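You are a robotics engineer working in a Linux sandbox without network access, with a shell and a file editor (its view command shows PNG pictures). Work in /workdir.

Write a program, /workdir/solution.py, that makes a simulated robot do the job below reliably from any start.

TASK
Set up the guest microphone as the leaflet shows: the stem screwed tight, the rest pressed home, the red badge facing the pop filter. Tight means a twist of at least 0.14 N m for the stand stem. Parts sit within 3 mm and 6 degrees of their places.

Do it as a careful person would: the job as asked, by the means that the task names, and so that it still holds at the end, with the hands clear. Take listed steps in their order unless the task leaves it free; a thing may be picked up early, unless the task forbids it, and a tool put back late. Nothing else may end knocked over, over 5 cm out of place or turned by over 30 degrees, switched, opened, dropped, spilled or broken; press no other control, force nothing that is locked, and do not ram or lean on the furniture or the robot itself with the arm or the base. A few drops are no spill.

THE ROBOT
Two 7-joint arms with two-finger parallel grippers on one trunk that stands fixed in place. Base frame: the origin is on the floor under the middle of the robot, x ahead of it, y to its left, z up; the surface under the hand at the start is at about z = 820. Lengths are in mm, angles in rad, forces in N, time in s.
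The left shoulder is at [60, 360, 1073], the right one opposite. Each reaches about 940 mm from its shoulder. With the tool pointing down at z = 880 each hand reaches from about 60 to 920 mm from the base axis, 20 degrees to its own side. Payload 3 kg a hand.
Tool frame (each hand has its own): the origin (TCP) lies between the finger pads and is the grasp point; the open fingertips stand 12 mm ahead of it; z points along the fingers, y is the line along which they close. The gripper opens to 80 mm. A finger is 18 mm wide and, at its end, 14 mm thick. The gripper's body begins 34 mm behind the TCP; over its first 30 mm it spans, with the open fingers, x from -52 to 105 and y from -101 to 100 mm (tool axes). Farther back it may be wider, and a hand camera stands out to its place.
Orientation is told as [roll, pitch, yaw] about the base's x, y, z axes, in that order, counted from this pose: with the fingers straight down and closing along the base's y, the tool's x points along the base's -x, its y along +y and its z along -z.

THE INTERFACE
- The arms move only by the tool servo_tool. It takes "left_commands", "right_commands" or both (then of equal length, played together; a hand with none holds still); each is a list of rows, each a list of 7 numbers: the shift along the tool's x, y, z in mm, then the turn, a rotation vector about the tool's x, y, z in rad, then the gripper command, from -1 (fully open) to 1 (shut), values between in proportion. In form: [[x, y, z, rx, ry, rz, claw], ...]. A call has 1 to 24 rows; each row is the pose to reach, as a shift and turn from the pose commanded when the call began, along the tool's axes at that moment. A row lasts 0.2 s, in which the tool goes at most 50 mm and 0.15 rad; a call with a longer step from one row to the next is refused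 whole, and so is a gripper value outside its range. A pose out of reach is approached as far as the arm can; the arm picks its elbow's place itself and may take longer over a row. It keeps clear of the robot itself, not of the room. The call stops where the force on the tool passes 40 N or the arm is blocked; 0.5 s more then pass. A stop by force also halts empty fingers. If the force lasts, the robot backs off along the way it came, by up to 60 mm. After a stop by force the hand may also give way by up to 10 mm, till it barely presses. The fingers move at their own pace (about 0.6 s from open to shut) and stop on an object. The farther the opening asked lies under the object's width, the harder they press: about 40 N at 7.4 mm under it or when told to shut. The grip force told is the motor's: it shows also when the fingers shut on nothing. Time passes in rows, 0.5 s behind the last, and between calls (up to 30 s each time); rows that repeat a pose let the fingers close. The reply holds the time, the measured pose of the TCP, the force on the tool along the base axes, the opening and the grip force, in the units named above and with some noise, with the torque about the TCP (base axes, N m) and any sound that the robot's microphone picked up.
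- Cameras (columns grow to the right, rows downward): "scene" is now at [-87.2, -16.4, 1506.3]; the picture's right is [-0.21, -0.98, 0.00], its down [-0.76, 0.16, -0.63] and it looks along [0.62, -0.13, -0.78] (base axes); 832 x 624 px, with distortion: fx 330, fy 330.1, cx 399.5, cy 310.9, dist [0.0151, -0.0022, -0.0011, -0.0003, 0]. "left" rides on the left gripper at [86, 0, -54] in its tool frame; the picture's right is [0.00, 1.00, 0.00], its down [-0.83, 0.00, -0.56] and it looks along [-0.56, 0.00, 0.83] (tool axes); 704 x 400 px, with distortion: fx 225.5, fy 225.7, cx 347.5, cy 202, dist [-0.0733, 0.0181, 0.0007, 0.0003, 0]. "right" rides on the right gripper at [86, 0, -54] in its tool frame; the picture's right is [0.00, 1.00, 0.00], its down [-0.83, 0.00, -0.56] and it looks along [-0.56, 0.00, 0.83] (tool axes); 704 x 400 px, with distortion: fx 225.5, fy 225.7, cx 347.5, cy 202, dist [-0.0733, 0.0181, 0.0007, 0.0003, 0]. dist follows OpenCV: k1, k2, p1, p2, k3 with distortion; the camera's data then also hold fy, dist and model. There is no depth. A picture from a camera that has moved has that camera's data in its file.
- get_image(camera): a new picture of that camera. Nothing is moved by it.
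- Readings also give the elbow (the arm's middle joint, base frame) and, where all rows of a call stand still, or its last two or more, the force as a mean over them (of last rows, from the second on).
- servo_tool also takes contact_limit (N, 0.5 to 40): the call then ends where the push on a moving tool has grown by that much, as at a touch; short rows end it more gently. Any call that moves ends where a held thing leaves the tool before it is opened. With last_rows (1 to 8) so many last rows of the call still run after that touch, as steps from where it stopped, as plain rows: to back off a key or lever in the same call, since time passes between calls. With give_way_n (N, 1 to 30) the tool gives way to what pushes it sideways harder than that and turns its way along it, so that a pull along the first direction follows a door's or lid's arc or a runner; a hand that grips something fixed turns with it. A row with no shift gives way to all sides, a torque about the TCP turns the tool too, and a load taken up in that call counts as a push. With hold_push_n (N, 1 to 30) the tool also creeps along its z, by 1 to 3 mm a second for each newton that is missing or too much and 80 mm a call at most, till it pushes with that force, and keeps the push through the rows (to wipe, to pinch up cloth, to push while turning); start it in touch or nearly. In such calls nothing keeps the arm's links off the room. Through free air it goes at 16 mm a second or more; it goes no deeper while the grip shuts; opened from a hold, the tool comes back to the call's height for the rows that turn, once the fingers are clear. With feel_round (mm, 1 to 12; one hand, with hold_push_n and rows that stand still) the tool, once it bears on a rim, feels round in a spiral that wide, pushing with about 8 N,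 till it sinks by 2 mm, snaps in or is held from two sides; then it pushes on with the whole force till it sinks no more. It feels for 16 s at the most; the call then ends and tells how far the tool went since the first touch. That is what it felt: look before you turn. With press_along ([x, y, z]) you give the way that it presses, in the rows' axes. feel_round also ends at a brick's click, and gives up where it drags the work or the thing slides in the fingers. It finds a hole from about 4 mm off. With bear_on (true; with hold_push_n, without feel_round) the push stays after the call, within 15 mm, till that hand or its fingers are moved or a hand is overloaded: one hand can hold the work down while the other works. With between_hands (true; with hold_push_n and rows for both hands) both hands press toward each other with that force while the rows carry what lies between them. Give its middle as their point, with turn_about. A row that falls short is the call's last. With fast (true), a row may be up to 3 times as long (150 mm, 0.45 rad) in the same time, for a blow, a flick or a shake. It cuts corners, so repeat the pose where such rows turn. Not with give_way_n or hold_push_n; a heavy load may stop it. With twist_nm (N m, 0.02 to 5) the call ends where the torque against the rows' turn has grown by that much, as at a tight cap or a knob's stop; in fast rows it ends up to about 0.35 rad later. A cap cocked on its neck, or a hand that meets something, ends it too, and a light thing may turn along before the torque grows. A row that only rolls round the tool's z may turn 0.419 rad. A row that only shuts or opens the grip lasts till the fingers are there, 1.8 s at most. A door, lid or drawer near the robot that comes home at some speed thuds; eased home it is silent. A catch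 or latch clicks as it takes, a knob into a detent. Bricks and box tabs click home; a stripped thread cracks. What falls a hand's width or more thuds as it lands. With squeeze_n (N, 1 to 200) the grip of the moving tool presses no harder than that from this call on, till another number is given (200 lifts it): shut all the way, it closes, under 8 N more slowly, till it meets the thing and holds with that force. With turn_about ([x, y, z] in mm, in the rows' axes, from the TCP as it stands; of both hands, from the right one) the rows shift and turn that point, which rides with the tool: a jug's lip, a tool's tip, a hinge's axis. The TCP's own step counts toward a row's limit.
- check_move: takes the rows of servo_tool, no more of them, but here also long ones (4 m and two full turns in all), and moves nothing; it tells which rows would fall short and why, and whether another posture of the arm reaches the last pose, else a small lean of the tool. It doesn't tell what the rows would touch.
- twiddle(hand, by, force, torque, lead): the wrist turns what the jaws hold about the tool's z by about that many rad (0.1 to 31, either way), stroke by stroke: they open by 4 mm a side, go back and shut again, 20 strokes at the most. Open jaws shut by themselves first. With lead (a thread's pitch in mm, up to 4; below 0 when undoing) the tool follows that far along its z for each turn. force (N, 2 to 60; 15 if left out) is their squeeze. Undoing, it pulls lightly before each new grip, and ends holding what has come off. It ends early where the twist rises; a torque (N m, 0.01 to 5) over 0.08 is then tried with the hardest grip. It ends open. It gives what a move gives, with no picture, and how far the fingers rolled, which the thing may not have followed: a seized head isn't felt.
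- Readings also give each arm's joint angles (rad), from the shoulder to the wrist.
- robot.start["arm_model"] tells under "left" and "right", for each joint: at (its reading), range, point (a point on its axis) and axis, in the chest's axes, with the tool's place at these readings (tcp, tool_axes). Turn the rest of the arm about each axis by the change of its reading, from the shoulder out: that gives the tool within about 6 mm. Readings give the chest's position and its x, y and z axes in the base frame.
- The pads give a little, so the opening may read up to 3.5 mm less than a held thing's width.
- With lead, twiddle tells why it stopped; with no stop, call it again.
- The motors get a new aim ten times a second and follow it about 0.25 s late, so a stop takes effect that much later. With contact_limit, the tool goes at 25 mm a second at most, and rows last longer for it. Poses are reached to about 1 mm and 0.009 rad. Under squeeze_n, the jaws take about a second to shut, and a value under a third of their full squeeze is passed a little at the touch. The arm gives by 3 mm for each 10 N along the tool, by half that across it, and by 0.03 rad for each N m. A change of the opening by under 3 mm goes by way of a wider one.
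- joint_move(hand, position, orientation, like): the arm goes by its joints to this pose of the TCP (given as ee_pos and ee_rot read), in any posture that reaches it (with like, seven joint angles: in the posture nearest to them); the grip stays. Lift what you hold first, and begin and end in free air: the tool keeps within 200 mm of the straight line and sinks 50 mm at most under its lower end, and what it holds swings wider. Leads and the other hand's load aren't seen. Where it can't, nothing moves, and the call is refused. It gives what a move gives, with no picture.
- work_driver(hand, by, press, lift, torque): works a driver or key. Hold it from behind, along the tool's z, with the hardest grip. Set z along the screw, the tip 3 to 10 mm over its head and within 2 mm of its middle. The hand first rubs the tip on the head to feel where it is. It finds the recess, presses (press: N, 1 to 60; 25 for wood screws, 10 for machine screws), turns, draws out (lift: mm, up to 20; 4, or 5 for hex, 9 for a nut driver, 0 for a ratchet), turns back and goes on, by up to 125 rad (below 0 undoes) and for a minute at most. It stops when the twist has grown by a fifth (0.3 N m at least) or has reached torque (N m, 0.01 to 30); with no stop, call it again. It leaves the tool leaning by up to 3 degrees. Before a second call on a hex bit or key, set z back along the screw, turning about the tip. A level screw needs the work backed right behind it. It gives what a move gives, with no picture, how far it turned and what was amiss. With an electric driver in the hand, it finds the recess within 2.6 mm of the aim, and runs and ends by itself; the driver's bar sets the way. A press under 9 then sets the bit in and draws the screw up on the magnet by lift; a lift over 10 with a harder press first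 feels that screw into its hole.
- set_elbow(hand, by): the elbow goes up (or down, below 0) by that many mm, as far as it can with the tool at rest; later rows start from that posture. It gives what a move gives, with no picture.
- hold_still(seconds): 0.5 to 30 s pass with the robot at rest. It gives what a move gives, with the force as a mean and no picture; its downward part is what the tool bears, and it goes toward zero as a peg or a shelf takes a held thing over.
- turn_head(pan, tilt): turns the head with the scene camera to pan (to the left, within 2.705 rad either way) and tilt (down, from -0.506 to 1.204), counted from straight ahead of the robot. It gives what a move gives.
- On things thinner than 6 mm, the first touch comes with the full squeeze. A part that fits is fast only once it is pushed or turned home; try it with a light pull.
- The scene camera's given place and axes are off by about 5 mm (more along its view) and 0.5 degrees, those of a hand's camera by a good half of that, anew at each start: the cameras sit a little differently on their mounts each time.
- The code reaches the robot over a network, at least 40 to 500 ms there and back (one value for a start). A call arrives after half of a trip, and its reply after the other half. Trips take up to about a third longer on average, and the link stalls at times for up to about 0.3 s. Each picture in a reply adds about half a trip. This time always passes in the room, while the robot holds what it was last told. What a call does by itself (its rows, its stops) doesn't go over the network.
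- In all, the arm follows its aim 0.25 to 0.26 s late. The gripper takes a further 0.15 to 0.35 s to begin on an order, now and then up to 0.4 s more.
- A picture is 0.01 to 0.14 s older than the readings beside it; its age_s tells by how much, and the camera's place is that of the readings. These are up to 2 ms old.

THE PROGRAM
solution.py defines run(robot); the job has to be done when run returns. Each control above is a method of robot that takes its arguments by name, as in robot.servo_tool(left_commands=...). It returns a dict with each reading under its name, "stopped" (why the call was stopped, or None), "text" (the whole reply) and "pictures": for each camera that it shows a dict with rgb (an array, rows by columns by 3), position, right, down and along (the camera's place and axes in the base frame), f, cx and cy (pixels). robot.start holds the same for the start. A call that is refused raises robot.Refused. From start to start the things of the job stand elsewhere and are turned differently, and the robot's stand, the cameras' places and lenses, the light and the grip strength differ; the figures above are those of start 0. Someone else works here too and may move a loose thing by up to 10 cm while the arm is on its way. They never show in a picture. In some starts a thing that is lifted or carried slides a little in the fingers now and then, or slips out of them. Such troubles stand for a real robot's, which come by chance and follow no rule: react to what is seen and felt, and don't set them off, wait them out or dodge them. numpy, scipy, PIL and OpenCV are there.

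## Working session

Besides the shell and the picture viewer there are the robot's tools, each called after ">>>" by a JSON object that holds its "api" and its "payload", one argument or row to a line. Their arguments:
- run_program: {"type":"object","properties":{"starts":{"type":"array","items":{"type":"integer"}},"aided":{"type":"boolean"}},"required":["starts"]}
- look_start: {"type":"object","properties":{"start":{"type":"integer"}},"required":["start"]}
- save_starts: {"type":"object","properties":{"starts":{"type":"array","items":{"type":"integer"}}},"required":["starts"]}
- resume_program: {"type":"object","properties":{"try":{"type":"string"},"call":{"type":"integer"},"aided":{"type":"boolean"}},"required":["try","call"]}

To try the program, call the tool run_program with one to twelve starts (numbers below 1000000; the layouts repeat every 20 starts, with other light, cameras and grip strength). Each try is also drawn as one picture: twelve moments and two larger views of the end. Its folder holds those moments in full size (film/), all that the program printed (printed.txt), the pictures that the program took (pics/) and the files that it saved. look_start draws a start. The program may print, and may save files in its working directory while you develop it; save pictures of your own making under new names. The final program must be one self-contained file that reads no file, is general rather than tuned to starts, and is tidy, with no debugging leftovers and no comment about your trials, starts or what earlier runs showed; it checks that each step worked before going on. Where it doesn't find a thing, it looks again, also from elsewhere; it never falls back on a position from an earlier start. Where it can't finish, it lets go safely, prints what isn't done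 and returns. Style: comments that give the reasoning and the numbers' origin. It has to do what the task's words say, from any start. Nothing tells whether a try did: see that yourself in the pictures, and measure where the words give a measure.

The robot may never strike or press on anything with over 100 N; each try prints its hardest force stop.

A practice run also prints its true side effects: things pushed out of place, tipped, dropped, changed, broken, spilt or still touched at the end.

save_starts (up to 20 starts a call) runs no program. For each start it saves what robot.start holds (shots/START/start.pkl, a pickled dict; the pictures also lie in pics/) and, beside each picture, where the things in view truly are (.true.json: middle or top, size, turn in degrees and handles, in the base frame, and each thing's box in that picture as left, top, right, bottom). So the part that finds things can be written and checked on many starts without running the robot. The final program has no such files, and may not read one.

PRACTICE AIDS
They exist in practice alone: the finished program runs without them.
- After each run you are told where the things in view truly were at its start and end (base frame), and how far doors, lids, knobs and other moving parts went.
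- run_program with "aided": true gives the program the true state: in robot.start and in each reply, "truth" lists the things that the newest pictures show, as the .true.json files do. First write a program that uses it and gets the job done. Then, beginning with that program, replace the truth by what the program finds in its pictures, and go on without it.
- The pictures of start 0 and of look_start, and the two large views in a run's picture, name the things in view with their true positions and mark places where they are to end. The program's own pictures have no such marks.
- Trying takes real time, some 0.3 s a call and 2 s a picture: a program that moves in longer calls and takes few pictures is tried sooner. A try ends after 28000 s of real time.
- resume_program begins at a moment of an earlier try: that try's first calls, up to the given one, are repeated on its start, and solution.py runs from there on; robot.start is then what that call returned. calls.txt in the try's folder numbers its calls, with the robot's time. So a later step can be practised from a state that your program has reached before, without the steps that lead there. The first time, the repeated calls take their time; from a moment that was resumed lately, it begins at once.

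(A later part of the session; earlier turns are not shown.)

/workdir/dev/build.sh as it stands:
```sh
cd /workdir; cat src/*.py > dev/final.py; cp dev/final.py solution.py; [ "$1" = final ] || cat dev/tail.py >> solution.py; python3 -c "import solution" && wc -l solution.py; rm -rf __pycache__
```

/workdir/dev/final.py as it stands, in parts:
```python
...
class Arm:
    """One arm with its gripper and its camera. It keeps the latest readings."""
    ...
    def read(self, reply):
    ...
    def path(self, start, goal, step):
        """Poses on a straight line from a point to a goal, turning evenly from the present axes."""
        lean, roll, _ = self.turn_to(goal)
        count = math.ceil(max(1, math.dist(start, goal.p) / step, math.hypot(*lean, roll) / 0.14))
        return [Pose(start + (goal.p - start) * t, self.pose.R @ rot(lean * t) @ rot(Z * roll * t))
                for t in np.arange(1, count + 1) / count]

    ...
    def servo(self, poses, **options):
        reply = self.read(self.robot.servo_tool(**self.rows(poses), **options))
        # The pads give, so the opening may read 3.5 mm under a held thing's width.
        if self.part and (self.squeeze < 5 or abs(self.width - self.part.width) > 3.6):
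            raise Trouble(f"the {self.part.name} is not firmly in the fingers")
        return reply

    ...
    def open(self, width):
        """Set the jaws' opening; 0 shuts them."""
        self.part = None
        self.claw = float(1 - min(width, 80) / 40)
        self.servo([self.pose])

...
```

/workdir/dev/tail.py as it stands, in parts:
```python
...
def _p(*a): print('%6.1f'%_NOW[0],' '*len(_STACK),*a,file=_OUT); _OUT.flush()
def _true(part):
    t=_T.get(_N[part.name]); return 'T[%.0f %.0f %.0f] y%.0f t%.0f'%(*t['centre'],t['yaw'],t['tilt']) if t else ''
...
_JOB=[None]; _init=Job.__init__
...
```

```bash
cd /workdir && cat src/e_job.py dev/tail.py
```

```text
# ----------------------------------------------------------------------- the job

class Job:
    def __init__(self, robot):
        self.robot, self.bench = robot, Bench()
        self.left, self.right = self.arms = Arm(robot, "left"), Arm(robot, "right")
        self.foot, self.stem, self.mount, self.mic, self.hood, self.filter = self.bench.parts
        self.origin = None      # the tool's pose when it took hold of the part now in hand

    # Getting about and looking.

    def other(self, arm):
        return self.right if arm is self.left else self.left

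    def travel(self, arm, goal):
        """Go to a pose round everything known, with the other hand out of the way."""
        if goal is not arm.rest:
            self.park(self.other(arm))
        # A level tool is swung up and down beside the stand, on the arm's own side. Doing nothing
        # else meanwhile keeps the wrist and the shoulder from flipping over.
        stops = [goal]
        if is_level(goal) != is_level(arm.pose):
            level = goal if is_level(goal) else arm.pose
            level = Pose((*(self.foot.pose.p[:2] + (-70, 190 * arm.side)), 1000), level.R)
            swing = [self.bench.make_room(arm, pose) for pose in (hanging(level), level)]
            stops = swing[::1 if is_level(goal) else -1] + stops
        for stop in stops:
            for pose in self.bench.route(arm, stop) if self.foot.pose else [stop]:
                arm.move(pose)
                arm.raise_elbow()

    def park(self, arm):
        if math.dist(arm.pose.p, arm.rest.p) > 10:
            self.travel(arm, arm.rest)
            arm.untwist()

    def look_from(self, arm, pose):
        self.travel(arm, self.bench.make_room(arm, pose))
        return arm.look()

    def look_round(self, arm, part, bearing):
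        """A picture of a part on or near the stand from outside and above, 50 degrees down."""
        point = (self.foot if part is self.filter else part).pose.p * (1, 1, 0)
        point += 50 * np.array([math.cos(bearing), math.sin(bearing), 0])
        return self.look_from(arm, pointing_down(point + Z * (part.pose(part.cloud)[:, 2].max() + 35),
                                                 bearing - math.pi))

    def survey(self, attempt):
        """Find the kit afresh, from three places with each hand. Each attempt uses other places."""
        for arm in self.arms:
            self.park(arm)
            arm.open(80)
        if not self.foot.pose:
            if attempt:
                self.robot.turn_head(pan=0.25 * math.sin(2 * attempt), tilt=0.8)
            views = [View(self.robot.get_image(camera="scene")["pictures"]["scene"])]
            views += [arm.look() for arm in self.arms if attempt % 2]
            pose = Space(views, (250, -500), (950, 500), 32).search(self.foot, 0, [], 1)[0]
            self.foot.pose = Pose(pose.p, rot(Z * math.pi))
        views = []
        for arm in self.arms:
            for x, y, z, yaw in ((-50, 200, 1090, -1.0), (-60, 0, 1070, 0.25), (-10, 10, 990, -1.4)):
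                place = self.foot.pose.p * (1, 1, 0) + (x, y * arm.side + 40 * math.sin(2 * attempt), z)
                views.append(self.look_from(arm, pointing_down(place, yaw * arm.side + 0.4 * math.sin(attempt))))
        self.bench.find_foot(views)
        self.bench.find_parts(views)
        for part in self.bench.parts:
            if not part.pose:
                raise Trouble(f"the {part.name} was not found")

    def check_foot(self, views):
        """Make sure that the foot has stayed put, unless the hand or its load hides it."""
        self.bench.refit([self.foot], views, (2, 1), slack=UNMOVED)
        if 0 < support(self.foot, views, self.bench.known) < 0.35:
            raise Trouble("the foot is not where it was")

    def track(self, part, views):
        """Update a part from close pictures; the last must show that it is still there."""
        if self.bench.in_seat(part):
            return self.check_foot(views)
        self.bench.refit([part], views)
        # Outline and colour match add up to over 1 where the part is, and to under 0.6 where it
        # was. A part that is just being moved still has the colour, but not the outline.
        outline = support(part, views[-1:], self.bench.known)
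        if 0 < outline < 0.33 or outline + presence(part, views[-1]) < 0.75:
            raise Trouble(f"the {part.name} is not where it was")

    def find_badge(self, views):
        """Spin the microphone's frame so that its x axis points at the badge, if that shows."""
        angle = badge_angle(self.mic, views)
        if angle is not None:
            self.mic.pose = self.mic.pose @ Pose(R=rot(Z * angle))
        return angle is not None

    # Taking a part.

    def fallen(self, part):
        return part.lathed and part.pose.tilt > 0.6

    def grasps(self, part):
        """Tool poses for holding a part, in the part's frame."""
        if part is self.filter:
            # Across the handle, camera toward the disc; 8 mm short, so that the tips clear the table.
            across = Pose((-8, 0, part.grip), np.array([Z, -Y, X]).T)
            return [Pose(R=rot(Z * spin)) @ across for spin in (0, math.pi)]
        if not self.fallen(part):
            return [pointing_down(Z * part.grip, yaw) for yaw in np.radians(range(0, 360, 6))]
        # From above with the camera toward the part's top end, which can then be swung up. The
        # tool leans that way if it can, so that it need not be swung quite level.
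        top, options = azimuth(part.pose.R[:, 2]), []
        for yaw in np.arange(0, 6, 0.5) if part.pose.tilt > 2.8 else [top + math.pi]:
            for lean in (0.35, 0.17, 0, -0.17):
                tool = pointing_down(part.pose(Z * part.grip), yaw) @ Pose(R=rot(-Y * lean))
                reaches_back = tool.inverse()(part.pose(part.cloud))[:, 2].min()
                short = max(0, TABLE + 17 - tool.p[2], -30 - reaches_back)
                if lean + math.pi / 2 - part.pose.tilt < 0.55:
                    options.append(part.pose.inverse() @ tool @ Pose(-Z * short))
        return options or [pointing_down(Z * part.grip, yaw) for yaw in range(6)]

    def choose_grasp(self, part):
        """The arm and the grasp that serve best, both for taking a part and for seating it."""
        bench = self.bench
        # The foot stands to the right of the middle. That suits the right arm from above, and the
        # left arm with the tool level (an arm's wrist locks when it points ahead on its own side).
        usual = self.left if part is self.filter or self.fallen(part) else self.right

        def merit(option):
            arm, grasp = option
            score = bench.merit(arm, part.pose @ grasp, part) + 10 * (arm is usual)
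            if self.fallen(part):
                return score - 20 * grasp.R[2, 2]
            if part is self.mic:
                return score + 2 * bench.merit(arm, bench.seat(part) @ grasp, part)
            return score

        return max(itertools.product(self.arms, self.grasps(part)), key=merit)

    def seek_badge(self, arm):
        """Look from up to three sides, 120 degrees apart; each picture takes in 140 degrees."""
        for turn in (0, -2.1, 2.1):
            view = self.look_round(arm, self.mic, arm.easy_yaw(self.mic.pose.p) + math.pi + turn)
            self.track(self.mic, [view])
            if self.find_badge([view]):
                return
        raise Trouble("the badge was not seen")

    def pick(self, part):
        """Take hold of a part. Returns the arm that holds it."""
        bench = self.bench
        if part is self.mic and not self.fallen(part):
            self.seek_badge(self.choose_grasp(part)[0])
        arm, grasp = self.choose_grasp(part)
        arm.open(opening(part))
        # Stop with the fingertips 25 mm short of the part, look, and look again before shutting.
        short = Pose(Z * (grasp.inverse()(part.cloud)[:, 2].min() - 38))
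        self.travel(arm, part.pose @ grasp @ short)
        views = [arm.look()]
        self.track(part, views)
        arm.settle(part.pose @ grasp @ short)
        touched = arm.advance(part.pose @ grasp, 5, contact_limit=5)["stopped"]
        if math.dist(arm.pose.p, (part.pose @ grasp).p) > 7:
            raise Trouble(f"the fingers do not get round the {part.name}")
        self.track(part, views + [arm.look()])
        arm.settle(arm.pose @ Pose(-Z) if touched else part.pose @ grasp)
        self.origin = arm.pose
        arm.take(part)
        return arm

    def stand_up(self, part):
        """Set a fallen part upright at the table's edge, where a level hand has room behind it."""
        arm, bench = self.pick(part), self.bench
        arm.move(arm.pose.shifted(Z * 25))
        axis = arm.grasp.R[:, 2]
        pitch = np.clip(math.atan2(-axis[2], axis[0]), 0, 0.55)
        tool = pointing_down((0, 0, 0), math.pi + 0.3 * arm.side) @ Pose(R=rot(Y * (math.pi / 2 - pitch)))
        # Down till the part touches; if the hand would touch first, the part drops the last bit.
        height = TABLE - min((tool @ arm.grasp)(part.cloud)[:, 2].min() + 3, tool(np.vstack(HAND))[:, 2].min() - 4)
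        spots = [tool.shifted((bench.front + 60, self.foot.pose.p[1] + aside, height))
                 for aside in range(-200, 201, 20) if abs(aside) > 90]
        spot = max(spots, key=lambda spot: min(bench.clearance(arm, spot.shifted(Z * 60)), 45)
                   + 2 * min(bench.room(part, spot.p), 70) - abs(spot.p[1] + 100 * arm.side) / 20)
        self.travel(arm, spot.shifted(Z * 25))
        arm.advance(spot, 3, contact_limit=3)
        self.withdraw(arm, part)

    # Fitting it.

    def measure_held(self, arm):
        """See how the part lies in the fingers now."""
        part, bench = arm.part, self.bench
        views = [arm.look()] + ([self.other(arm).look(arm)] if is_level(arm.pose) else [])
        self.check_foot(views)
        # A part slides downward: now, or (the filter) toward the fingertips while it lay flat.
        fits = []
        for down, out in itertools.product((0, 4, 8, 12, 16), (0,) if part.lathed else (0, 4)):
            part.pose = (arm.pose @ arm.grasp.shifted(Z * out)).shifted(-Z * down)
            refine({part: IN_HAND}, views, bench.known, (3, 2, 1, 1))
            fits.append((support(part, views, bench.known) - 0.004 * (down + out), part.pose))
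        fit, part.pose = max(fits, key=lambda entry: entry[0])
        if fit < 0.4:
            raise Trouble(f"the {part.name} has shifted in the fingers")
        if part is self.mic:
            self.find_badge(views)
        arm.grasp = arm.pose.inverse() @ part.pose

    def line_up(self, arm, spin):
        """Bring the held part to 6 mm over its seat's mouth, by sight."""
        for _ in range(3):
            self.measure_held(arm)
            goal = self.bench.seat(arm.part, spin, arm.part.entry + 6)
            miss = goal.inverse() @ arm.part.pose
            arm.settle(goal @ arm.grasp.inverse())
            if math.hypot(*miss.p[:2]) < 1 and abs(miss.p[2]) < 3:
                return

    def carry(self, arm):
        """Lift the held part and bring it over its seat. Returns its spin there."""
        part, bench = arm.part, self.bench
        seated = math.hypot(*bench.offset(part).p[:2]) < 10
        arm.move(arm.pose.shifted(Z * (25 + seated * max(0, part.entry - bench.offset(part).p[2]))))
        spin = max(np.radians(range(0, 360, 5)), key=lambda spin: (
            bench.merit(arm, bench.seat(part, spin) @ arm.grasp.inverse()) - 200 * part.misspin(spin)))
        goal = bench.seat(part, spin, part.entry + 18) @ arm.grasp.inverse()
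        if part is self.stem:
            goal = pointing_down(goal.p, self.sector(arm, 2.0)[0])
            spin = azimuth((bench.seat(part).inverse() @ goal @ arm.grasp).R[:, 0])
        self.travel(arm, goal)
        if is_level(goal):
            # The holding hand's camera cannot judge depth, so the other one watches from the side.
            helper, foot = self.other(arm), self.foot.pose.p
            view = pointing_down(foot + (-25, 130 * helper.side, 230),
                                 arm.side * (math.pi / 2 + 0.15)) @ Pose(R=rot(-Y * 0.6))
            for pose in bench.route(helper, view):
                helper.move(pose)
        return spin

    def lower(self, arm):
        """Go down till the held part touches. Returns how far over its seat it is."""
        height = self.bench.offset(arm.part).p[2]
        arm.advance(arm.pose.shifted(-Z * (height + 3)), 3, contact_limit=4)
        return self.bench.offset(arm.part).p[2]

    def press_home(self, arm):
        """Push the held part home. Returns whether it went in."""
        part, bench = arm.part, self.bench
        self.lower(arm)
        arm.press(10, 12)
        if bench.offset(part).p[2] > part.entry / 2:
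            self.measure_held(arm)      # it may be home after all, having slid
        if bench.offset(part).p[2] > part.entry / 2:
            arm.press(10, 3, feel_round=4)
        return bench.offset(part).p[2] < part.entry / 2

    def sector(self, arm, longest):
        """The first yaw and the length of a clockwise stroke round the stud that has room."""
        point = self.bench.seat(self.stem)(Z * self.stem.grip)
        yaws = arm.easy_yaw(point) + np.linspace(arm.ROLL, -arm.ROLL, 50)       # 0.1 rad apart
        room = np.array([min(self.bench.clearance(arm, pointing_down(point, yaw), loaded=False,
                                                  ignore=self.stem), 15) for yaw in yaws])
        # 4 mm of room are worth 1 rad of stroke, and the wrist is best kept near its middle.
        first, last = max(((a, b) for a in range(50) for b in range(a + 11, 50) if b - a <= 10 * longest),
                          key=lambda ends: room[ends[0]:ends[1] + 1].min() + 0.4 * (ends[1] - ends[0])
                          - 0.01 * abs(sum(ends) - 49))
        return yaws[first], yaws[first] - yaws[last]

    def start_thread(self, arm, feel):
        """Turn the stem on by part of a turn, under a light push."""
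        self.lower(arm)
        if feel:
            arm.press(8, 3, feel_round=4)
        axis, length = self.stem.pose.p, self.sector(arm, 2.0)[1]
        arm.servo([arm.pose.turned(-Z * angle, axis) for angle in np.arange(0.14, length, 0.14)],
                  hold_push_n=6, press_along=[float(c) for c in -arm.pose.R[2]])

    def screw(self, arm):
        """Screw the stem down to 0.22 N m: half as much again as is asked.

        Told to turn by 3 rad, the wrist makes strokes of 1.05 rad from where it stands. The thread
        has a pitch of 1.5 mm and takes four turns.
        """
        stem, bench = self.stem, self.bench
        arm.open(stem.width + 14)
        for turned in range(0, 60, 3):
            place = Pose(Z * (stem.grip + max(0, 5 - 1.5 * turned / math.tau)))
            yaw = self.sector(arm, 1.3)[0] - 0.1
            arm.move(pointing_down((bench.seat(stem) @ place).p, yaw))
            if turned % 6 == 0:
                bench.refit([self.foot], [arm.look()])
            arm.settle(pointing_down((bench.seat(stem) @ place).p, yaw))
            reply = arm.read(self.robot.twiddle(hand=arm.name, by=3.0, force=20, torque=0.22, lead=1.5))
            if "rose to the torque asked" in reply["text"]:
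                stem.pose = bench.seat(stem)
                return
            if "nothing" in reply["text"]:
                break
        raise Trouble("the stem does not screw on")

    def withdraw(self, arm, part):
        """Open and draw back along the fingers till they are clear of a part."""
        arm.open(opening(part))
        depth = -arm.pose.inverse()(part.pose(part.cloud))[:, 2].min()
        arm.move(arm.pose @ Pose(-Z * (depth + 35)))

    def inspect(self, part):
        """Whether two pictures show the part well inside the task's 3 mm and 6 degrees."""
        bench, front = self.bench, azimuth(self.foot.pose.R[:, 0])
        views = [self.look_round(self.right, part, front + aside) for aside in (0.6, -0.6)]
        bench.refit([self.foot], views)
        bench.choose(part, [bench.seat(part, azimuth(bench.offset(part).R[:, 0])), part.pose], views)
        if not part.pose:
            raise Trouble(f"the {part.name} is not on its seat")
        if part is self.mic and not self.find_badge(views):
            part.pose = bench.seat(part, math.pi)
        offset = bench.offset(part)
        return (np.linalg.norm(offset.p) < 2.5 and offset.tilt < 0.06
                and part.misspin(azimuth(offset.R[:, 0])) < 0.07)

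    def insert(self, arm):
        """Carry the held part to its seat and put it in."""
        part, spin = arm.part, self.carry(arm)
        for again in range(3):
            self.line_up(arm, spin)
            if part is self.stem:
                self.start_thread(arm, again)
            elif self.press_home(arm):
                return
            # A part that has taken hold resists a light pull: the limit counts from the push of
            # about 6 N, and the foot weighs 10 N. Otherwise the pull lifts it for another try.
            if arm.advance(arm.pose.shifted(Z * 16), 1, contact_limit=9)["stopped"]:
                return
            arm.move(self.bench.seat(part, spin, part.entry + 10) @ arm.grasp.inverse())
        raise Trouble(f"the {part.name} does not go in")

    def fit(self, part):
        """One attempt at a step of the leaflet. Returns whether the part is home."""
        bench = self.bench
        if self.fallen(part):
            self.stand_up(part)
            raise Trouble(f"the {part.name} had fallen over")
        arm = self.pick(part)
        # A part that has dropped into its seat the right way round need only be pushed or turned home.
        if not bench.in_seat(part) or part.misspin(azimuth(bench.offset(part).R[:, 0])) > 0.05:
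            self.insert(arm)
        elif part is not self.stem:
            arm.press(10, 16)
        if part is self.stem:
            self.screw(arm)
        self.withdraw(arm, part)
        return self.inspect(part)

    def let_go(self):
        """Put back what is still held, open, and draw back from whatever has dropped."""
        for arm in self.arms:
            part, way = arm.part, []
            if part and arm.squeeze > 5 and arm.width > 4:
                # It may hang lower than it did, so it is set down by touch.
                with contextlib.suppress(Trouble):
                    way = self.bench.route(arm, self.origin.shifted(Z * 40))
            arm.part = None
            if way and not any(arm.advance(pose, 25, contact_limit=10)["stopped"] for pose in way):
                arm.advance(self.origin, 4, contact_limit=4)
            if part or self.bench.clearance(arm, arm.pose) < 15:
                arm.open(max(arm.width + 14, opening(part or self.stem)))
                arm.advance(arm.pose @ Pose(-Z * 70), 20)
            if part:
                # Till it is found again, the hands keep clear of it where it would stand highest.
                part.pose = self.bench.seat(part, 0, part.entry)

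    def work(self):
        stale, failures = True, 0
        for part in self.bench.parts[1:]:
            for _ in range(12):
                try:
                    if stale:
                        self.survey(failures)
                        stale = False
                    if self.fit(part):
                        self.bench.home.append(part)
                        break
                except Trouble as trouble:
                    print(f"Trying again: {trouble}.")
                    stale, failures = True, failures + 1
                    self.let_go()
            else:
                return


def run(robot):
    job = Job(robot)
    try:
        job.work()
        for arm in job.arms:
            job.park(arm)
    except (Trouble, robot.Refused) as trouble:
        print(f"Stopped: {trouble}.")
    missing = [part.name for part in job.bench.parts[1:] if part not in job.bench.home]
    print("Not fitted: " + ", ".join(missing) + "." if missing else "The microphone is set up.")


# ================= development hooks (not in the final file) =================
import pickle, traceback, time as _time
np.set_printoptions(precision=1, suppress=True, linewidth=220)
_LOG=[]; _T={}; _OUT=open('trace.txt','w'); _ALL=open('all.txt','w'); _NOW=[0.0]; _STACK=[]
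_N={'foot':'microphone foot','stem':'stand stem','shock mount':'shock mount','microphone':'guest microphone','foam hood':'foam hood','pop filter':'pop filter'}
def _p(*a): print('%6.1f'%_NOW[0],' '*len(_STACK),*a,file=_OUT); _OUT.flush()
def _true(part):
    t=_T.get(_N[part.name]); return 'T[%.0f %.0f %.0f] y%.0f t%.0f'%(*t['centre'],t['yaw'],t['tilt']) if t else ''
class _Robot:
    def __init__(s,r): s._r=r; s.n=0
    def __getattr__(s,k):
        f=getattr(s._r,k)
        if k in('start','Refused'): return f
        def g(**kw):
            r=f(**kw); s.n+=1; _NOW[0]=r.get('time',_NOW[0])
            for t in r.get('truth',[]): _T[t['name']]=t
            if k!='get_image':
                t=r['text'].split('\n'); ex=' '.join(l for l in t if not l.startswith(('left_','right_','chest','head','time','stops so far')) and 'joints allow' not in l and 'hardest' not in l)
                a='left' if 'left_commands' in kw or kw.get('hand')=='left' else 'right'
                o=' '.join('%s=%s'%(q[:7],v) for q,v in kw.items() if not q.endswith('commands') and q not in('hand','press_along','force','torque','lead'))
                ex=ex.replace('the force on the tool changed by as much as was asked; the commanded pose now lies on the row\'s line, as far along as the tool got','touch')
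                J=np.array(r[a+'_joint angles']); print('%6.1f #%d'%(_NOW[0],s.n),k,a,o,r[a+'_ee_pos'],np.round(np.degrees(r[a+'_ee_rot'])),J,r[a+'_elbow'],r[a+'_grip_width'],r[a+'_gripper_force'],r[a+'_ft_force'],ex,file=_ALL,flush=True)
                if ex.strip() or k!='servo_tool': _p('#%d'%s.n,k[:7],a[0],o,r.get(a+'_ee_pos'),'y%.0f'%math.degrees(r[a+'_ee_rot'][2]),'w',r.get(a+'_grip_width'),'|',ex[:200])
            return r
        return g
def _wrap(cls,name,after=None):
    f=getattr(cls,name)
    def g(self,*a,**k):
        _STACK.append(name); t0=_time.process_time()
        try: r=f(self,*a,**k)
        finally: _STACK.pop()
        _p(name,*[getattr(x,'name','') for x in a],'#%d L%d'%(_JOB[0].robot.n,len(_LOG)-1),after(self,r,*a) if after else '')
        return r
    setattr(cls,name,g)
_JOB=[None]; _init=Job.__init__
def _i(self,robot): _init(self,robot); _JOB[0]=self
Job.__init__=_i
def _part(p):
    if not p.pose: return p.name+' NONE '+_true(p)
    return '%s at %s tilt %.1f spin %.1f %s'%(p.name,p.centre,math.degrees(p.pose.tilt),math.degrees(azimuth(p.pose.R[:,0])),_true(p))
def _off(j,p): o=j.bench.offset(p); return 'off %s tilt %.1f spin %.1f '%(o.p,math.degrees(o.tilt),math.degrees(azimuth(o.R[:,0])))
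_look=Arm.look
def _l(self,helped=None):
    v=_look(self,helped); j=_JOB[0]; pic={k:x for k,x in v.lens.items() if k!='rgb'}; pic['png']=cv2.imencode('.png',v.lens['rgb'])[1]
    _LOG.append(dict(tag=' '.join(_STACK[-2:]),cam=self.name,pic=pic,p=self.pose.p,R=self.pose.R,width=self.width,truth=dict(_T),t=_NOW[0],camera=(self.camera.p,self.camera.R),
        parts=[p.pose and (p.pose.p,p.pose.R) for p in j.bench.parts],home=len(j.bench.home),helped=helped and (helped.pose.p,helped.pose.R,helped.width)))
    return v
Arm.look=_l
_wrap(Job,'survey',lambda j,r,*a:'edges %.0f %.0f cams %s %s\n'%(j.bench.front-j.foot.pose.p[0],j.bench.back-j.foot.pose.p[0],j.left.camera.p,j.right.camera.p)+'\n'.join('          '+_part(p) for p in j.bench.parts if p not in j.bench.home))
_wrap(Job,'track',lambda j,r,p,v:_part(p)+' sup %.2f pres %.2f'%(support(p,v[-1:],j.bench.known),presence(p,v[-1])))
_wrap(Job,'pick',lambda j,r,p:'%s yaw %.0f w %.1f g %.0f clear %.0f'%(r.name,math.degrees(azimuth(-r.pose.R[:,0])),r.width,r.squeeze,j.bench.clearance(r,r.pose,loaded=False)))
_wrap(Job,'measure_held',lambda j,r,a:_off(j,a.part)+'in hand %s '%a.grasp(Z*a.part.grip)+_part(a.part))
_wrap(Job,'lower',lambda j,r,a:_off(j,a.part)+_true(a.part))
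_wrap(Job,'press_home',lambda j,r,a:str(r)+' '+_off(j,a.part)+_true(a.part))
_wrap(Job,'start_thread',lambda j,r,a,f:_off(j,a.part)+_true(a.part))
_wrap(Job,'stand_up',lambda j,r,p:_true(p))
_wrap(Job,'inspect',lambda j,r,p:str(r)+' '+_off(j,p)+_true(p)+' foot '+_true(j.foot))
for _n in('carry','screw','let_go'): _wrap(Job,_n)
_tr=Trouble.__init__
def _t(self,*a): Exception.__init__(self,*a); _p('TROUBLE',*a,'|',' ; '.join(p.name+' '+_true(p) for p in _JOB[0].bench.parts if p.name in a[0]))
Trouble.__init__=_t
_run=run
def run(robot):
    try: _run(_Robot(robot))
    except Exception: print(traceback.format_exc()[-700:])
    finally: pickle.dump(_LOG,open('log.pkl','wb'))
```

```bash
cd /workdir && sed -i 's/if 0 < support(self.foot, views, self.bench.known) < 0.35:/if 0 < support(self.foot, views, self.bench.known) < 0.22:/' src/e_job.py && sh dev/build.sh && cat dev/sum.py dev/ed.py && du -sh runs && df -h /workdir | tail -1
```

```text
1245 solution.py
import sys,glob,re
for d in sorted(glob.glob('/workdir/runs/'+sys.argv[1]+'*')):
    L=open(d+'/trace.txt').read().split('\n'); print('==',d[-12:])
    for l in L:
        if 'TROUBLE' in l or 'False' in l or 'joint_m' in l or 'feel_ro' in l or (len(sys.argv)>2 and re.search(sys.argv[2],l)): print(re.sub(' +',' ',l)[:165])
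def sub(f,a,b):
    f='/workdir/'+f; s=open(f).read(); assert s.count(a)==1,(f,a,s.count(a)); open(f,'w').write(s.replace(a,b))
def cut(f,a,b,new):
    f='/workdir/'+f; s=open(f).read(); i=s.index(a); j=s.index(b,i) if b else len(s); open(f,'w').write(s[:i]+new+s[j:])
A,B,C,D,E,T='src/a_geometry.py','src/b_vision.py','src/c_arm.py','src/d_bench.py','src/e_job.py','dev/tail.py'
1.3G	runs
/dev/vda        252G  2.9G   79G   4% /
```

>>> {"api": "run_program", "payload": {
  "starts": [102,105,117,119,113,110],
  "aided": true
}}

```text
start 102: the program ran to its end; ended at 453 s after 222 calls; force stops 0; side effects: none; picture: runs/025_start102/film.png
truly, at the start (base frame, mm): guest microphone middle [639.0, -248.0, 884.0], turned -27.0 degrees; stand stem middle [606.0, 45.0, 855.0], turned 83.0 degrees; shock mount middle [760.0, 63.0, 845.0], turned 106.0 degrees; foam hood middle [773.0, -227.0, 851.0], turned -142.0 degrees; pop filter middle [700.0, 178.0, 827.0], turned -92.0 degrees; spray bottle trigger middle [472.0, -545.0, 1045.0], turned to -0.0 degrees (shut 0.0, open 20.0); teaspoon middle [670.0, 320.0, 827.0], turned -5.0 degrees; mug middle [680.0, 420.0, 867.0], turned 180.0 degrees; spray bottle middle [435.0, -545.0, 955.0], turned 180.0 degrees; mug middle [565.0, -560.0, 867.0], turned 110.0 degrees; microphone foot middle [720.0, -65.0, 845.0], turned -90.0 degrees; succulent middle [960.0, -130.0, 1374.0], turned -90.0 degrees
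truly, at the end (base frame, mm): guest microphone middle [720.0, -65.0, 988.0], turned -90.0 degrees; stand stem middle [720.0, -66.0, 882.0], turned 131.0 degrees; shock mount middle [720.0, -66.0, 929.0], turned 77.0 degrees; foam hood middle [720.0, -65.0, 1034.0], turned -152.0 degrees; pop filter middle [664.0, -65.0, 954.0], turned -91.0 degrees; spray bottle trigger middle [472.0, -545.0, 1045.0], turned to -0.0 degrees (shut 0.0, open 20.0); spray bottle middle [435.0, -545.0, 955.0], turned 180.0 degrees; mug middle [565.0, -560.0, 867.0], turned 110.0 degrees; tumbler middle [430.0, -635.0, 866.0], turned -90.0 degrees; mug middle [680.0, 420.0, 867.0], turned 180.0 degrees; cleaning cloth middle [252.0, -627.0, 821.0], its own corners [[143.0, -527.0, 821.0], [156.0, -734.0, 821.0], [355.0, -723.0, 821.0], [342.0, -517.0, 822.0]], 100% lying open; teaspoon middle [670.0, 320.0, 827.0], turned -5.0 degrees
truly, parts that move: spray bottle trigger turns from 0 (shut) to 20 (open) degrees: -0 at the start, -0 to -0 on the way, -0 at the end; cards drawer slides from 0 (shut) to 300 (open) mm: 0 at the start, 0 to 0 on the way, 0 at the end; on air switch turns from 0 (shut) to 24 (open) degrees: -0 at the start, -0 to -0 on the way, -0 at the end; cleaning drawer slides from 0 (shut) to 300 (open) mm: 0 at the start, 0 to 0 on the way, 0 at the end; stationery drawer slides from 0 (shut) to 300 (open) mm: 0 at the start, 0 to 0 on the way, 0 at the end
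The microphone is set up.

start 105: the program ran to its end; ended at 402 s after 201 calls; force stops 0; side effects: none; picture: runs/025_start105/film.png
truly, at the start (base frame, mm): guest microphone middle [424.0, 59.0, 884.0], turned -172.0 degrees; stand stem middle [409.0, -73.0, 855.0], turned 70.0 degrees; shock mount middle [518.0, 66.0, 845.0], turned -102.0 degrees; foam hood middle [569.0, -185.0, 851.0], turned -86.0 degrees; pop filter middle [523.0, 171.0, 827.0], turned -86.0 degrees; water jug middle [680.0, 330.0, 925.0], turned -90.0 degrees; teaspoon middle [470.0, 320.0, 827.0], turned -5.0 degrees; succulent middle [760.0, -130.0, 1374.0], turned -90.0 degrees; mug middle [480.0, 420.0, 867.0], turned 180.0 degrees; microphone foot middle [520.0, -65.0, 845.0], turned -90.0 degrees; tumbler middle [750.0, 200.0, 1368.0], turned -90.0 degrees; leaflet middle [744.0, 10.0, 953.0], turned -90.0 degrees; tumbler middle [750.0, 100.0, 1368.0], turned -90.0 degrees; mug middle [780.0, 370.0, 1369.0], turned 140.0 degrees; kettle base plug middle [858.0, 480.0, 980.0], turned -90.0 degrees
truly, at the end (base frame, mm): guest microphone middle [519.0, -65.0, 988.0], turned -92.0 degrees; stand stem middle [520.0, -65.0, 882.0], turned 87.0 degrees; shock mount middle [520.0, -65.0, 929.0], turned -62.0 degrees; foam hood middle [519.0, -65.0, 1034.0], turned -77.0 degrees; pop filter middle [464.0, -65.0, 954.0], turned -91.0 degrees; spray bottle trigger middle [272.0, -545.0, 1045.0], turned to -0.0 degrees (shut 0.0, open 20.0); mug middle [480.0, 420.0, 867.0], turned 180.0 degrees; spray bottle middle [235.0, -545.0, 955.0], turned 180.0 degrees; mug middle [365.0, -560.0, 867.0], turned 110.0 degrees; teaspoon middle [470.0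, 320.0, 827.0], turned -5.0 degrees; water jug middle [680.0, 330.0, 925.0], turned -90.0 degrees; tumbler middle [230.0, -635.0, 866.0], turned -90.0 degrees; script sheet middle [505.0, -620.0, 820.0], its own corners [[419.0, -715.0, 820.0], [565.0, -733.0, 821.0], [591.0, -525.0, 820.0], [444.0, -507.0, 820.0]], 100% lying open; kettle switch middle [614.0, 612.0, 858.0], turned to 0.0 degrees (shut 0.0, open 14.0); coaster middle [355.0, -675.0, 823.0], turned -73.0 degrees
truly, parts that move: kettle switch turns from 0 (shut) to 14 (open) degrees: 0 at the start, 0 to 0 on the way, 0 at the end; kettle lid turns from 0 (shut) to 82 (open) degrees: -0 at the start, -0 to -0 on the way, -0 at the end; spray bottle trigger turns from 0 (shut) to 20 (open) degrees: -0 at the start, -0 to -0 on the way, -0 at the end; cards drawer slides from 0 (shut) to 300 (open) mm: 0 at the start, 0 to 0 on the way, 0 at the end; on air switch turns from 0 (shut) to 24 (open) degrees: -0 at the start, -0 to -0 on the way, -0 at the end; cleaning drawer slides from 0 (shut) to 300 (open) mm: 0 at the start, 0 to 0 on the way, 0 at the end; stationery drawer slides from 0 (shut) to 300 (open) mm: 0 at the start, 0 to 0 on the way, 0 at the end
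The microphone is set up.

start 117: the program ran to its end; ended at 491 s after 214 calls; force stops 0; side effects: none; picture: runs/025_start117/film.png
truly, at the start (base frame, mm): guest microphone middle [530.0, -186.0, 884.0], turned -75.0 degrees; stand stem middle [687.0, -173.0, 855.0], turned 126.0 degrees; shock mount middle [636.0, 56.0, 845.0], turned -82.0 degrees; foam hood middle [665.0, -246.0, 851.0], turned 22.0 degrees; pop filter middle [622.0, 174.0, 827.0], turned -93.0 degrees; spray bottle trigger middle [372.0, -545.0, 1045.0], turned to -0.0 degrees (shut 0.0, open 20.0); mug middle [465.0, -560.0, 867.0], turned 110.0 degrees; spray bottle middle [335.0, -545.0, 955.0], turned 180.0 degrees; microphone foot middle [620.0, -65.0, 845.0], turned -90.0 degrees; teaspoon middle [570.0, 320.0, 827.0], turned -5.0 degrees; script sheet middle [605.0, -620.0, 820.0], its own corners [[519.0, -715.0, 820.0], [665.0, -733.0, 821.0], [691.0, -525.0, 820.0], [544.0, -507.0, 820.0]], 100% lying open; water jug middle [780.0, 330.0, 925.0], turned -90.0 degrees; mug middle [580.0, 420.0, 867.0], turned 180.0 degrees; on air switch middle [958.0, -415.0, 1120.0], turned to -0.0 degrees (shut 0.0, open 24.0); tumbler middle [850.0, 100.0, 1368.0], turned -90.0 degrees; coaster middle [455.0, -675.0, 823.0], turned -73.0 degrees
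truly, at the end (base frame, mm): guest microphone middle [619.0, -65.0, 988.0], turned -90.0 degrees; stand stem middle [619.0, -65.0, 882.0], turned 150.0 degrees; shock mount middle [619.0, -65.0, 929.0], turned -121.0 degrees; foam hood middle [619.0, -65.0, 1034.0], turned 31.0 degrees; pop filter middle [563.0, -66.0, 954.0], turned -87.0 degrees; spray bottle trigger middle [372.0, -545.0, 1045.0], turned to -0.0 degrees (shut 0.0, open 20.0); spray bottle middle [335.0, -545.0, 955.0], turned 180.0 degrees; mug middle [580.0, 420.0, 867.0], turned 180.0 degrees; mug middle [465.0, -560.0, 867.0], turned 110.0 degrees; teaspoon middle [570.0, 320.0, 827.0], turned -5.0 degrees; tumbler middle [330.0, -635.0, 866.0], turned -90.0 degrees; coaster middle [455.0, -675.0, 823.0], turned -73.0 degrees
truly, parts that move: spray bottle trigger turns from 0 (shut) to 20 (open) degrees: -0 at the start, -0 to -0 on the way, -0 at the end; on air switch turns from 0 (shut) to 24 (open) degrees: -0 at the start, -0 to -0 on the way, -0 at the end; cards drawer slides from 0 (shut) to 300 (open) mm: 0 at the start, 0 to 0 on the way, 0 at the end; cleaning drawer slides from 0 (shut) to 300 (open) mm: 0 at the start, 0 to 0 on the way, 0 at the end; stationery drawer slides from 0 (shut) to 300 (open) mm: 0 at the start, 0 to 0 on the way, 0 at the end
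The microphone is set up.

start 119: the program ran to its end; ended at 442 s after 223 calls; force stops 0; side effects: none; picture: runs/025_start119/film.png
truly, at the start (base frame, mm): guest microphone middle [451.0, -101.0, 884.0], turned 45.0 degrees; stand stem middle [642.0, -267.0, 855.0], turned -116.0 degrees; shock mount middle [502.0, 5.0, 845.0], turned -97.0 degrees; foam hood middle [572.0, -307.0, 851.0], turned -15.0 degrees; pop filter middle [570.0, 124.0, 827.0], turned -95.0 degrees; teaspoon middle [520.0, 270.0, 827.0], turned -5.0 degrees; mug middle [530.0, 370.0, 867.0], turned 180.0 degrees; water jug middle [730.0, 280.0, 925.0], turned -90.0 degrees; microphone foot middle [570.0, -115.0, 845.0], turned -90.0 degrees; spray bottle trigger middle [322.0, -595.0, 1045.0], turned to -0.0 degrees (shut 0.0, open 20.0); leaflet middle [802.0, -124.0, 953.0], turned -90.0 degrees; succulent middle [810.0, -180.0, 1374.0], turned -90.0 degrees; tumbler middle [800.0, 150.0, 1368.0], turned -90.0 degrees; tumbler middle [800.0, 50.0, 1368.0], turned -90.0 degrees; mug middle [415.0, -610.0, 867.0], turned 110.0 degrees; spray bottle middle [285.0, -595.0, 955.0], turned -180.0 degrees
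truly, at the end (base frame, mm): guest microphone middle [570.0, -115.0, 988.0], turned -89.0 degrees; stand stem middle [570.0, -115.0, 882.0], turned 99.0 degrees; shock mount middle [570.0, -115.0, 929.0], turned -117.0 degrees; foam hood middle [570.0, -115.0, 1034.0], turned -25.0 degrees; pop filter middle [514.0, -115.0, 954.0], turned -91.0 degrees; spray bottle trigger middle [322.0, -595.0, 1045.0], turned to -0.0 degrees (shut 0.0, open 20.0); mug middle [530.0, 370.0, 867.0], turned 180.0 degrees; spray bottle middle [285.0, -595.0, 955.0], turned -180.0 degrees; mug middle [415.0, -610.0, 867.0], turned 110.0 degrees; teaspoon middle [520.0, 270.0, 827.0], turned -5.0 degrees; tumbler middle [280.0, -685.0, 866.0], turned -90.0 degrees; water jug middle [730.0, 280.0, 925.0], turned -90.0 degrees; kettle switch middle [663.0, 563.0, 858.0], turned to 0.0 degrees (shut 0.0, open 14.0); microphone foot middle [570.0, -115.0, 845.0], turned -90.0 degrees
truly, parts that move: spray bottle trigger turns from 0 (shut) to 20 (open) degrees: -0 at the start, -0 to -0 on the way, -0 at the end; kettle switch turns from 0 (shut) to 14 (open) degrees: 0 at the start, 0 to 0 on the way, 0 at the end; cards drawer slides from 0 (shut) to 300 (open) mm: 0 at the start, 0 to 0 on the way, 0 at the end; on air switch turns from 0 (shut) to 24 (open) degrees: -0 at the start, -0 to -0 on the way, -0 at the end; cleaning drawer slides from 0 (shut) to 300 (open) mm: 0 at the start, 0 to 0 on the way, 0 at the end; stationery drawer slides from 0 (shut) to 300 (open) mm: 0 at the start, 0 to 0 on the way, 0 at the end
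The microphone is set up.

start 113: the program ran to its end; ended at 477 s after 205 calls; force stops 0; side effects: none; picture: runs/025_start113/film.png
truly, at the start (base frame, mm): guest microphone middle [675.0, -293.0, 884.0], turned -105.0 degrees; stand stem middle [617.0, -180.0, 855.0], turned 144.0 degrees; shock mount middle [652.0, 77.0, 845.0], turned 94.0 degrees; foam hood middle [696.0, -211.0, 851.0], turned -99.0 degrees; pop filter middle [616.0, 178.0, 827.0], turned -90.0 degrees; teaspoon middle [570.0, 320.0, 827.0], turned -5.0 degrees; microphone foot middle [620.0, -65.0, 845.0], turned -90.0 degrees; spray bottle trigger middle [372.0, -545.0, 1045.0], turned to -0.0 degrees (shut 0.0, open 20.0); succulent middle [860.0, -130.0, 1374.0], turned -90.0 degrees; leaflet middle [849.0, -73.0, 953.0], turned -88.0 degrees; water jug middle [780.0, 330.0, 925.0], turned -90.0 degrees; tumbler middle [850.0, 100.0, 1368.0], turned -90.0 degrees; mug middle [580.0, 420.0, 867.0], turned 180.0 degrees; tumbler middle [850.0, 200.0, 1368.0], turned -90.0 degrees; mug middle [465.0, -560.0, 867.0], turned 110.0 degrees; spray bottle middle [335.0, -545.0, 955.0], turned -180.0 degrees
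truly, at the end (base frame, mm): guest microphone middle [619.0, -65.0, 988.0], turned -90.0 degrees; stand stem middle [619.0, -65.0, 882.0], turned -133.0 degrees; shock mount middle [619.0, -65.0, 929.0], turned 69.0 degrees; foam hood middle [619.0, -65.0, 1034.0], turned -109.0 degrees; pop filter middle [563.0, -65.0, 954.0], turned -91.0 degrees; spray bottle trigger middle [372.0, -545.0, 1045.0], turned to -0.0 degrees (shut 0.0, open 20.0); spray bottle middle [335.0, -545.0, 955.0], turned -180.0 degrees; mug middle [465.0, -560.0, 867.0], turned 110.0 degrees; mug middle [580.0, 420.0, 867.0], turned 180.0 degrees; teaspoon middle [570.0, 320.0, 827.0], turned -5.0 degrees; tumbler middle [330.0, -635.0, 866.0], turned -90.0 degrees; coaster middle [455.0, -675.0, 823.0], turned -73.0 degrees
truly, parts that move: spray bottle trigger turns from 0 (shut) to 20 (open) degrees: -0 at the start, -0 to -0 on the way, -0 at the end; cards drawer slides from 0 (shut) to 300 (open) mm: 0 at the start, 0 to 0 on the way, 0 at the end; on air switch turns from 0 (shut) to 24 (open) degrees: -0 at the start, -0 to -0 on the way, -0 at the end; cleaning drawer slides from 0 (shut) to 300 (open) mm: 0 at the start, 0 to 0 on the way, 0 at the end; stationery drawer slides from 0 (shut) to 300 (open) mm: 0 at the start, 0 to 0 on the way, 0 at the end
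The microphone is set up.

start 110: the program ran to its end; ended at 417 s after 212 calls; force stops 0; side effects: none; picture: runs/025_start110/film.png
truly, at the start (base frame, mm): guest microphone middle [394.0, -239.0, 884.0], turned 91.0 degrees; stand stem middle [442.0, 48.0, 855.0], turned -177.0 degrees; shock mount middle [521.0, 59.0, 845.0], turned -100.0 degrees; foam hood middle [506.0, -197.0, 851.0], turned 141.0 degrees; pop filter middle [475.0, 169.0, 827.0], turned -80.0 degrees; tumbler middle [700.0, 200.0, 1368.0], turned -90.0 degrees; water jug middle [630.0, 330.0, 925.0], turned -90.0 degrees; tumbler middle [700.0, 100.0, 1368.0], turned -90.0 degrees; teaspoon middle [420.0, 320.0, 827.0], turned -5.0 degrees; succulent middle [710.0, -130.0, 1374.0], turned -90.0 degrees; mug middle [430.0, 420.0, 867.0], turned 180.0 degrees; mug middle [730.0, 370.0, 1369.0], turned 140.0 degrees; leaflet middle [701.0, -45.0, 953.0], turned -90.0 degrees; microphone foot middle [470.0, -65.0, 845.0], turned -90.0 degrees; script sheet middle [455.0, -620.0, 820.0], its own corners [[369.0, -715.0, 820.0], [515.0, -733.0, 821.0], [541.0, -525.0, 820.0], [394.0, -507.0, 820.0]], 100% lying open; spray bottle trigger middle [222.0, -545.0, 1045.0], turned to -0.0 degrees (shut 0.0, open 20.0)
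truly, at the end (base frame, mm): guest microphone middle [470.0, -65.0, 988.0], turned -90.0 degrees; stand stem middle [470.0, -66.0, 882.0], turned -98.0 degrees; shock mount middle [470.0, -66.0, 929.0], turned -112.0 degrees; foam hood middle [470.0, -65.0, 1034.0], turned 156.0 degrees; pop filter middle [414.0, -65.0, 954.0], turned -91.0 degrees; spray bottle trigger middle [222.0, -545.0, 1045.0], turned to -0.0 degrees (shut 0.0, open 20.0); mug middle [430.0, 420.0, 867.0], turned 180.0 degrees; teaspoon middle [420.0, 320.0, 827.0], turned -5.0 degrees; water jug middle [630.0, 330.0, 925.0], turned -90.0 degrees; spray bottle middle [185.0, -545.0, 955.0], turned 180.0 degrees; mug middle [315.0, -560.0, 867.0], turned 110.0 degrees; script sheet middle [455.0, -620.0, 820.0], its own corners [[369.0, -715.0, 820.0], [515.0, -733.0, 821.0], [541.0, -525.0, 820.0], [394.0, -507.0, 820.0]], 100% lying open; kettle switch middle [564.0, 612.0, 858.0], turned to 0.0 degrees (shut 0.0, open 14.0); mug middle [730.0, 370.0, 1369.0], turned 140.0 degrees; mug middle [685.0, 555.0, 1369.0], turned -110.0 degrees; tumbler middle [700.0, 200.0, 1368.0], turned -90.0 degrees
truly, parts that move: spray bottle trigger turns from 0 (shut) to 20 (open) degrees: -0 at the start, -0 to -0 on the way, -0 at the end; kettle switch turns from 0 (shut) to 14 (open) degrees: 0 at the start, 0 to 0 on the way, 0 at the end; kettle lid turns from 0 (shut) to 82 (open) degrees: -0 at the start, -0 to -0 on the way, -0 at the end; cards drawer slides from 0 (shut) to 300 (open) mm: 0 at the start, 0 to 0 on the way, 0 at the end; on air switch turns from 0 (shut) to 24 (open) degrees: -0 at the start, -0 to -0 on the way, -0 at the end; cleaning drawer slides from 0 (shut) to 300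 (open) mm: 0 at the start, 0 to 0 on the way, 0 at the end; stationery drawer slides from 0 (shut) to 300 (open) mm: 0 at the start, 0 to 0 on the way, 0 at the end
The microphone is set up.
```

```bash
cd /workdir && python3 dev/sum.py 025 "inspect pop|inspect mic|twiddle.*rose|thud"
```

```text
== 025_start102
 245.2 #73 twiddle r by=3.0 [719.7, -65.5, 883.4] y23 w 38.3 | fingers rolled: 2.321 strokes: 4 stopped: the twist at the wrist rose to the torque asked for
 341.6 inspect microphone #146 L29 True off [-1.5 0.7 -0.4] tilt 0.4 spin 0.5 T[721 -66 988] y-90 t0 foot T[720 -66 845] y-90 t0
 447.6 inspect pop filter #220 L43 True off [-0. -0. 0.1] tilt 0.0 spin 178.7 T[664 -65 954] y-91 t0 foot T[720 -66 845] y-90 t0
== 025_start105
 228.4 #68 twiddle r by=3.0 [519.5, -65.5, 883.4] y71 w 38.1 | fingers rolled: 2.339 strokes: 4 stopped: the twist at the wrist rose to the torque asked for
 306.6 inspect microphone #135 L29 True off [-0.5 -0.8 0.2] tilt 0.4 spin -2.3 T[520 -65 988] y-92 t0 foot T[520 -65 845] y-90 t0
 397.6 inspect pop filter #199 L43 True off [-0. 0. 0.5] tilt 0.0 spin 179.9 T[464 -65 954] y-91 t0 foot T[520 -65 845] y-90 t0
== 025_start110
 230.7 #71 twiddle r by=3.0 [469.9, -64.8, 883.9] y66 w 39.0 | fingers rolled: 2.321 strokes: 4 stopped: the twist at the wrist rose to the torque asked for
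 321.2 inspect microphone #143 L30 True off [ 0. -0. 0.4] tilt 0.0 spin -1.4 T[470 -65 988] y-90 t0 foot T[470 -66 845] y-90 t0
 414.4 inspect pop filter #211 L44 True off [ 0. -0. 0.6] tilt 0.0 spin 179.4 T[414 -65 954] y-91 t0 foot T[470 -66 845] y-90 t0
== 025_start113
 262.7 #76 twiddle r by=3.0 [620.1, -65.8, 884.4] y-38 w 38.6 | fingers rolled: 1.798 strokes: 3 stopped: the twist at the wrist rose to the torque asked for
 350.9 inspect microphone #131 L28 True off [-0. -0. 0.4] tilt 0.0 spin -0.7 T[620 -65 988] y-90 t0 foot T[619 -65 845] y-90 t0
 470.9 inspect pop filter #203 L44 True off [-0. -0. -0.2] tilt 0.0 spin 178.9 T[563 -65 954] y-91 t0 foot T[619 -65 845] y-90 t0
== 025_start117
 270.1 #77 twiddle r by=3.0 [618.9, -65.6, 883.3] y14 w 38.2 | fingers rolled: 2.478 strokes: 4 stopped: the twist at the wrist rose to the torque asked for
 367.6 inspect microphone #143 L28 True off [-0. -0. 0.3] tilt 0.0 spin -1.5 T[620 -65 988] y-90 t0 foot T[619 -65 845] y-90 t0
 485.8 inspect pop filter #212 L42 True off [-0. 0. -0.2] tilt 0.0 spin -176.1 T[563 -66 954] y-87 t0 foot T[619 -65 845] y-90 t0
== 025_start119
 230.3 #85 twiddle r by=3.0 [571.0, -114.9, 883.4] y-160 w 39.0 | fingers rolled: 0.035 strokes: 2 stopped: the twist at the wrist rose to the torque asked for
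 323.6 inspect microphone #148 L29 True off [ 0. -0. -0.2] tilt 0.0 spin 0.0 T[570 -115 988] y-89 t0 foot T[570 -115 845] y-90 t0
 437.1 inspect pop filter #221 L45 True off [-0. -0. -0.5] tilt 0.0 spin 179.2 T[514 -115 954] y-91 t0 foot T[570 -115 845] y-90 t0
```

```bash
cd /workdir && cat >> dev/tail.py <<'EOF'
# own drops, to practise the recovery
import os as _os
_DROP={}
if _os.path.exists('/workdir/dev/drop.txt'):
    _rg=np.random.default_rng()
    for _n in open('/workdir/dev/drop.txt').read().split('\n'):
        if _n.strip(): _DROP[_n.strip()]=_rg.uniform(0.05,1.0)
_mv=Arm.move
def _m(self,goal,*a,**k):
    j=_JOB[0]; part=self.part
    if part and part.name in _DROP and 'carry' in _STACK:
        d0=math.dist(j.origin.p[:2],j.foot.pose.p[:2]); want=d0*(1-_DROP[part.name])
        for pose in self.path(self.pose.p,goal,4):
            if math.dist(pose.p[:2],j.foot.pose.p[:2])<=want+(50 if part is j.filter else 2):
                del _DROP[part.name]; _mv(self,pose); _p('INJECT',part.name,_true(part))
                self.part=None; self.claw=1-(part.width+5)/40; self.servo([self.pose]*4); self.claw=1.0; self.part=part; self.servo([self.pose]); break
    return _mv(self,goal,*a,**k)
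Arm.move=_m
EOF
printf 'stem\nshock mount\n' > dev/drop.txt; sh dev/build.sh; sed -i "s/'TROUBLE' in l or/'TROUBLE' in l or 'INJECT' in l or 'stand_up' in l or/" dev/sum.py
```

```text
1263 solution.py
```

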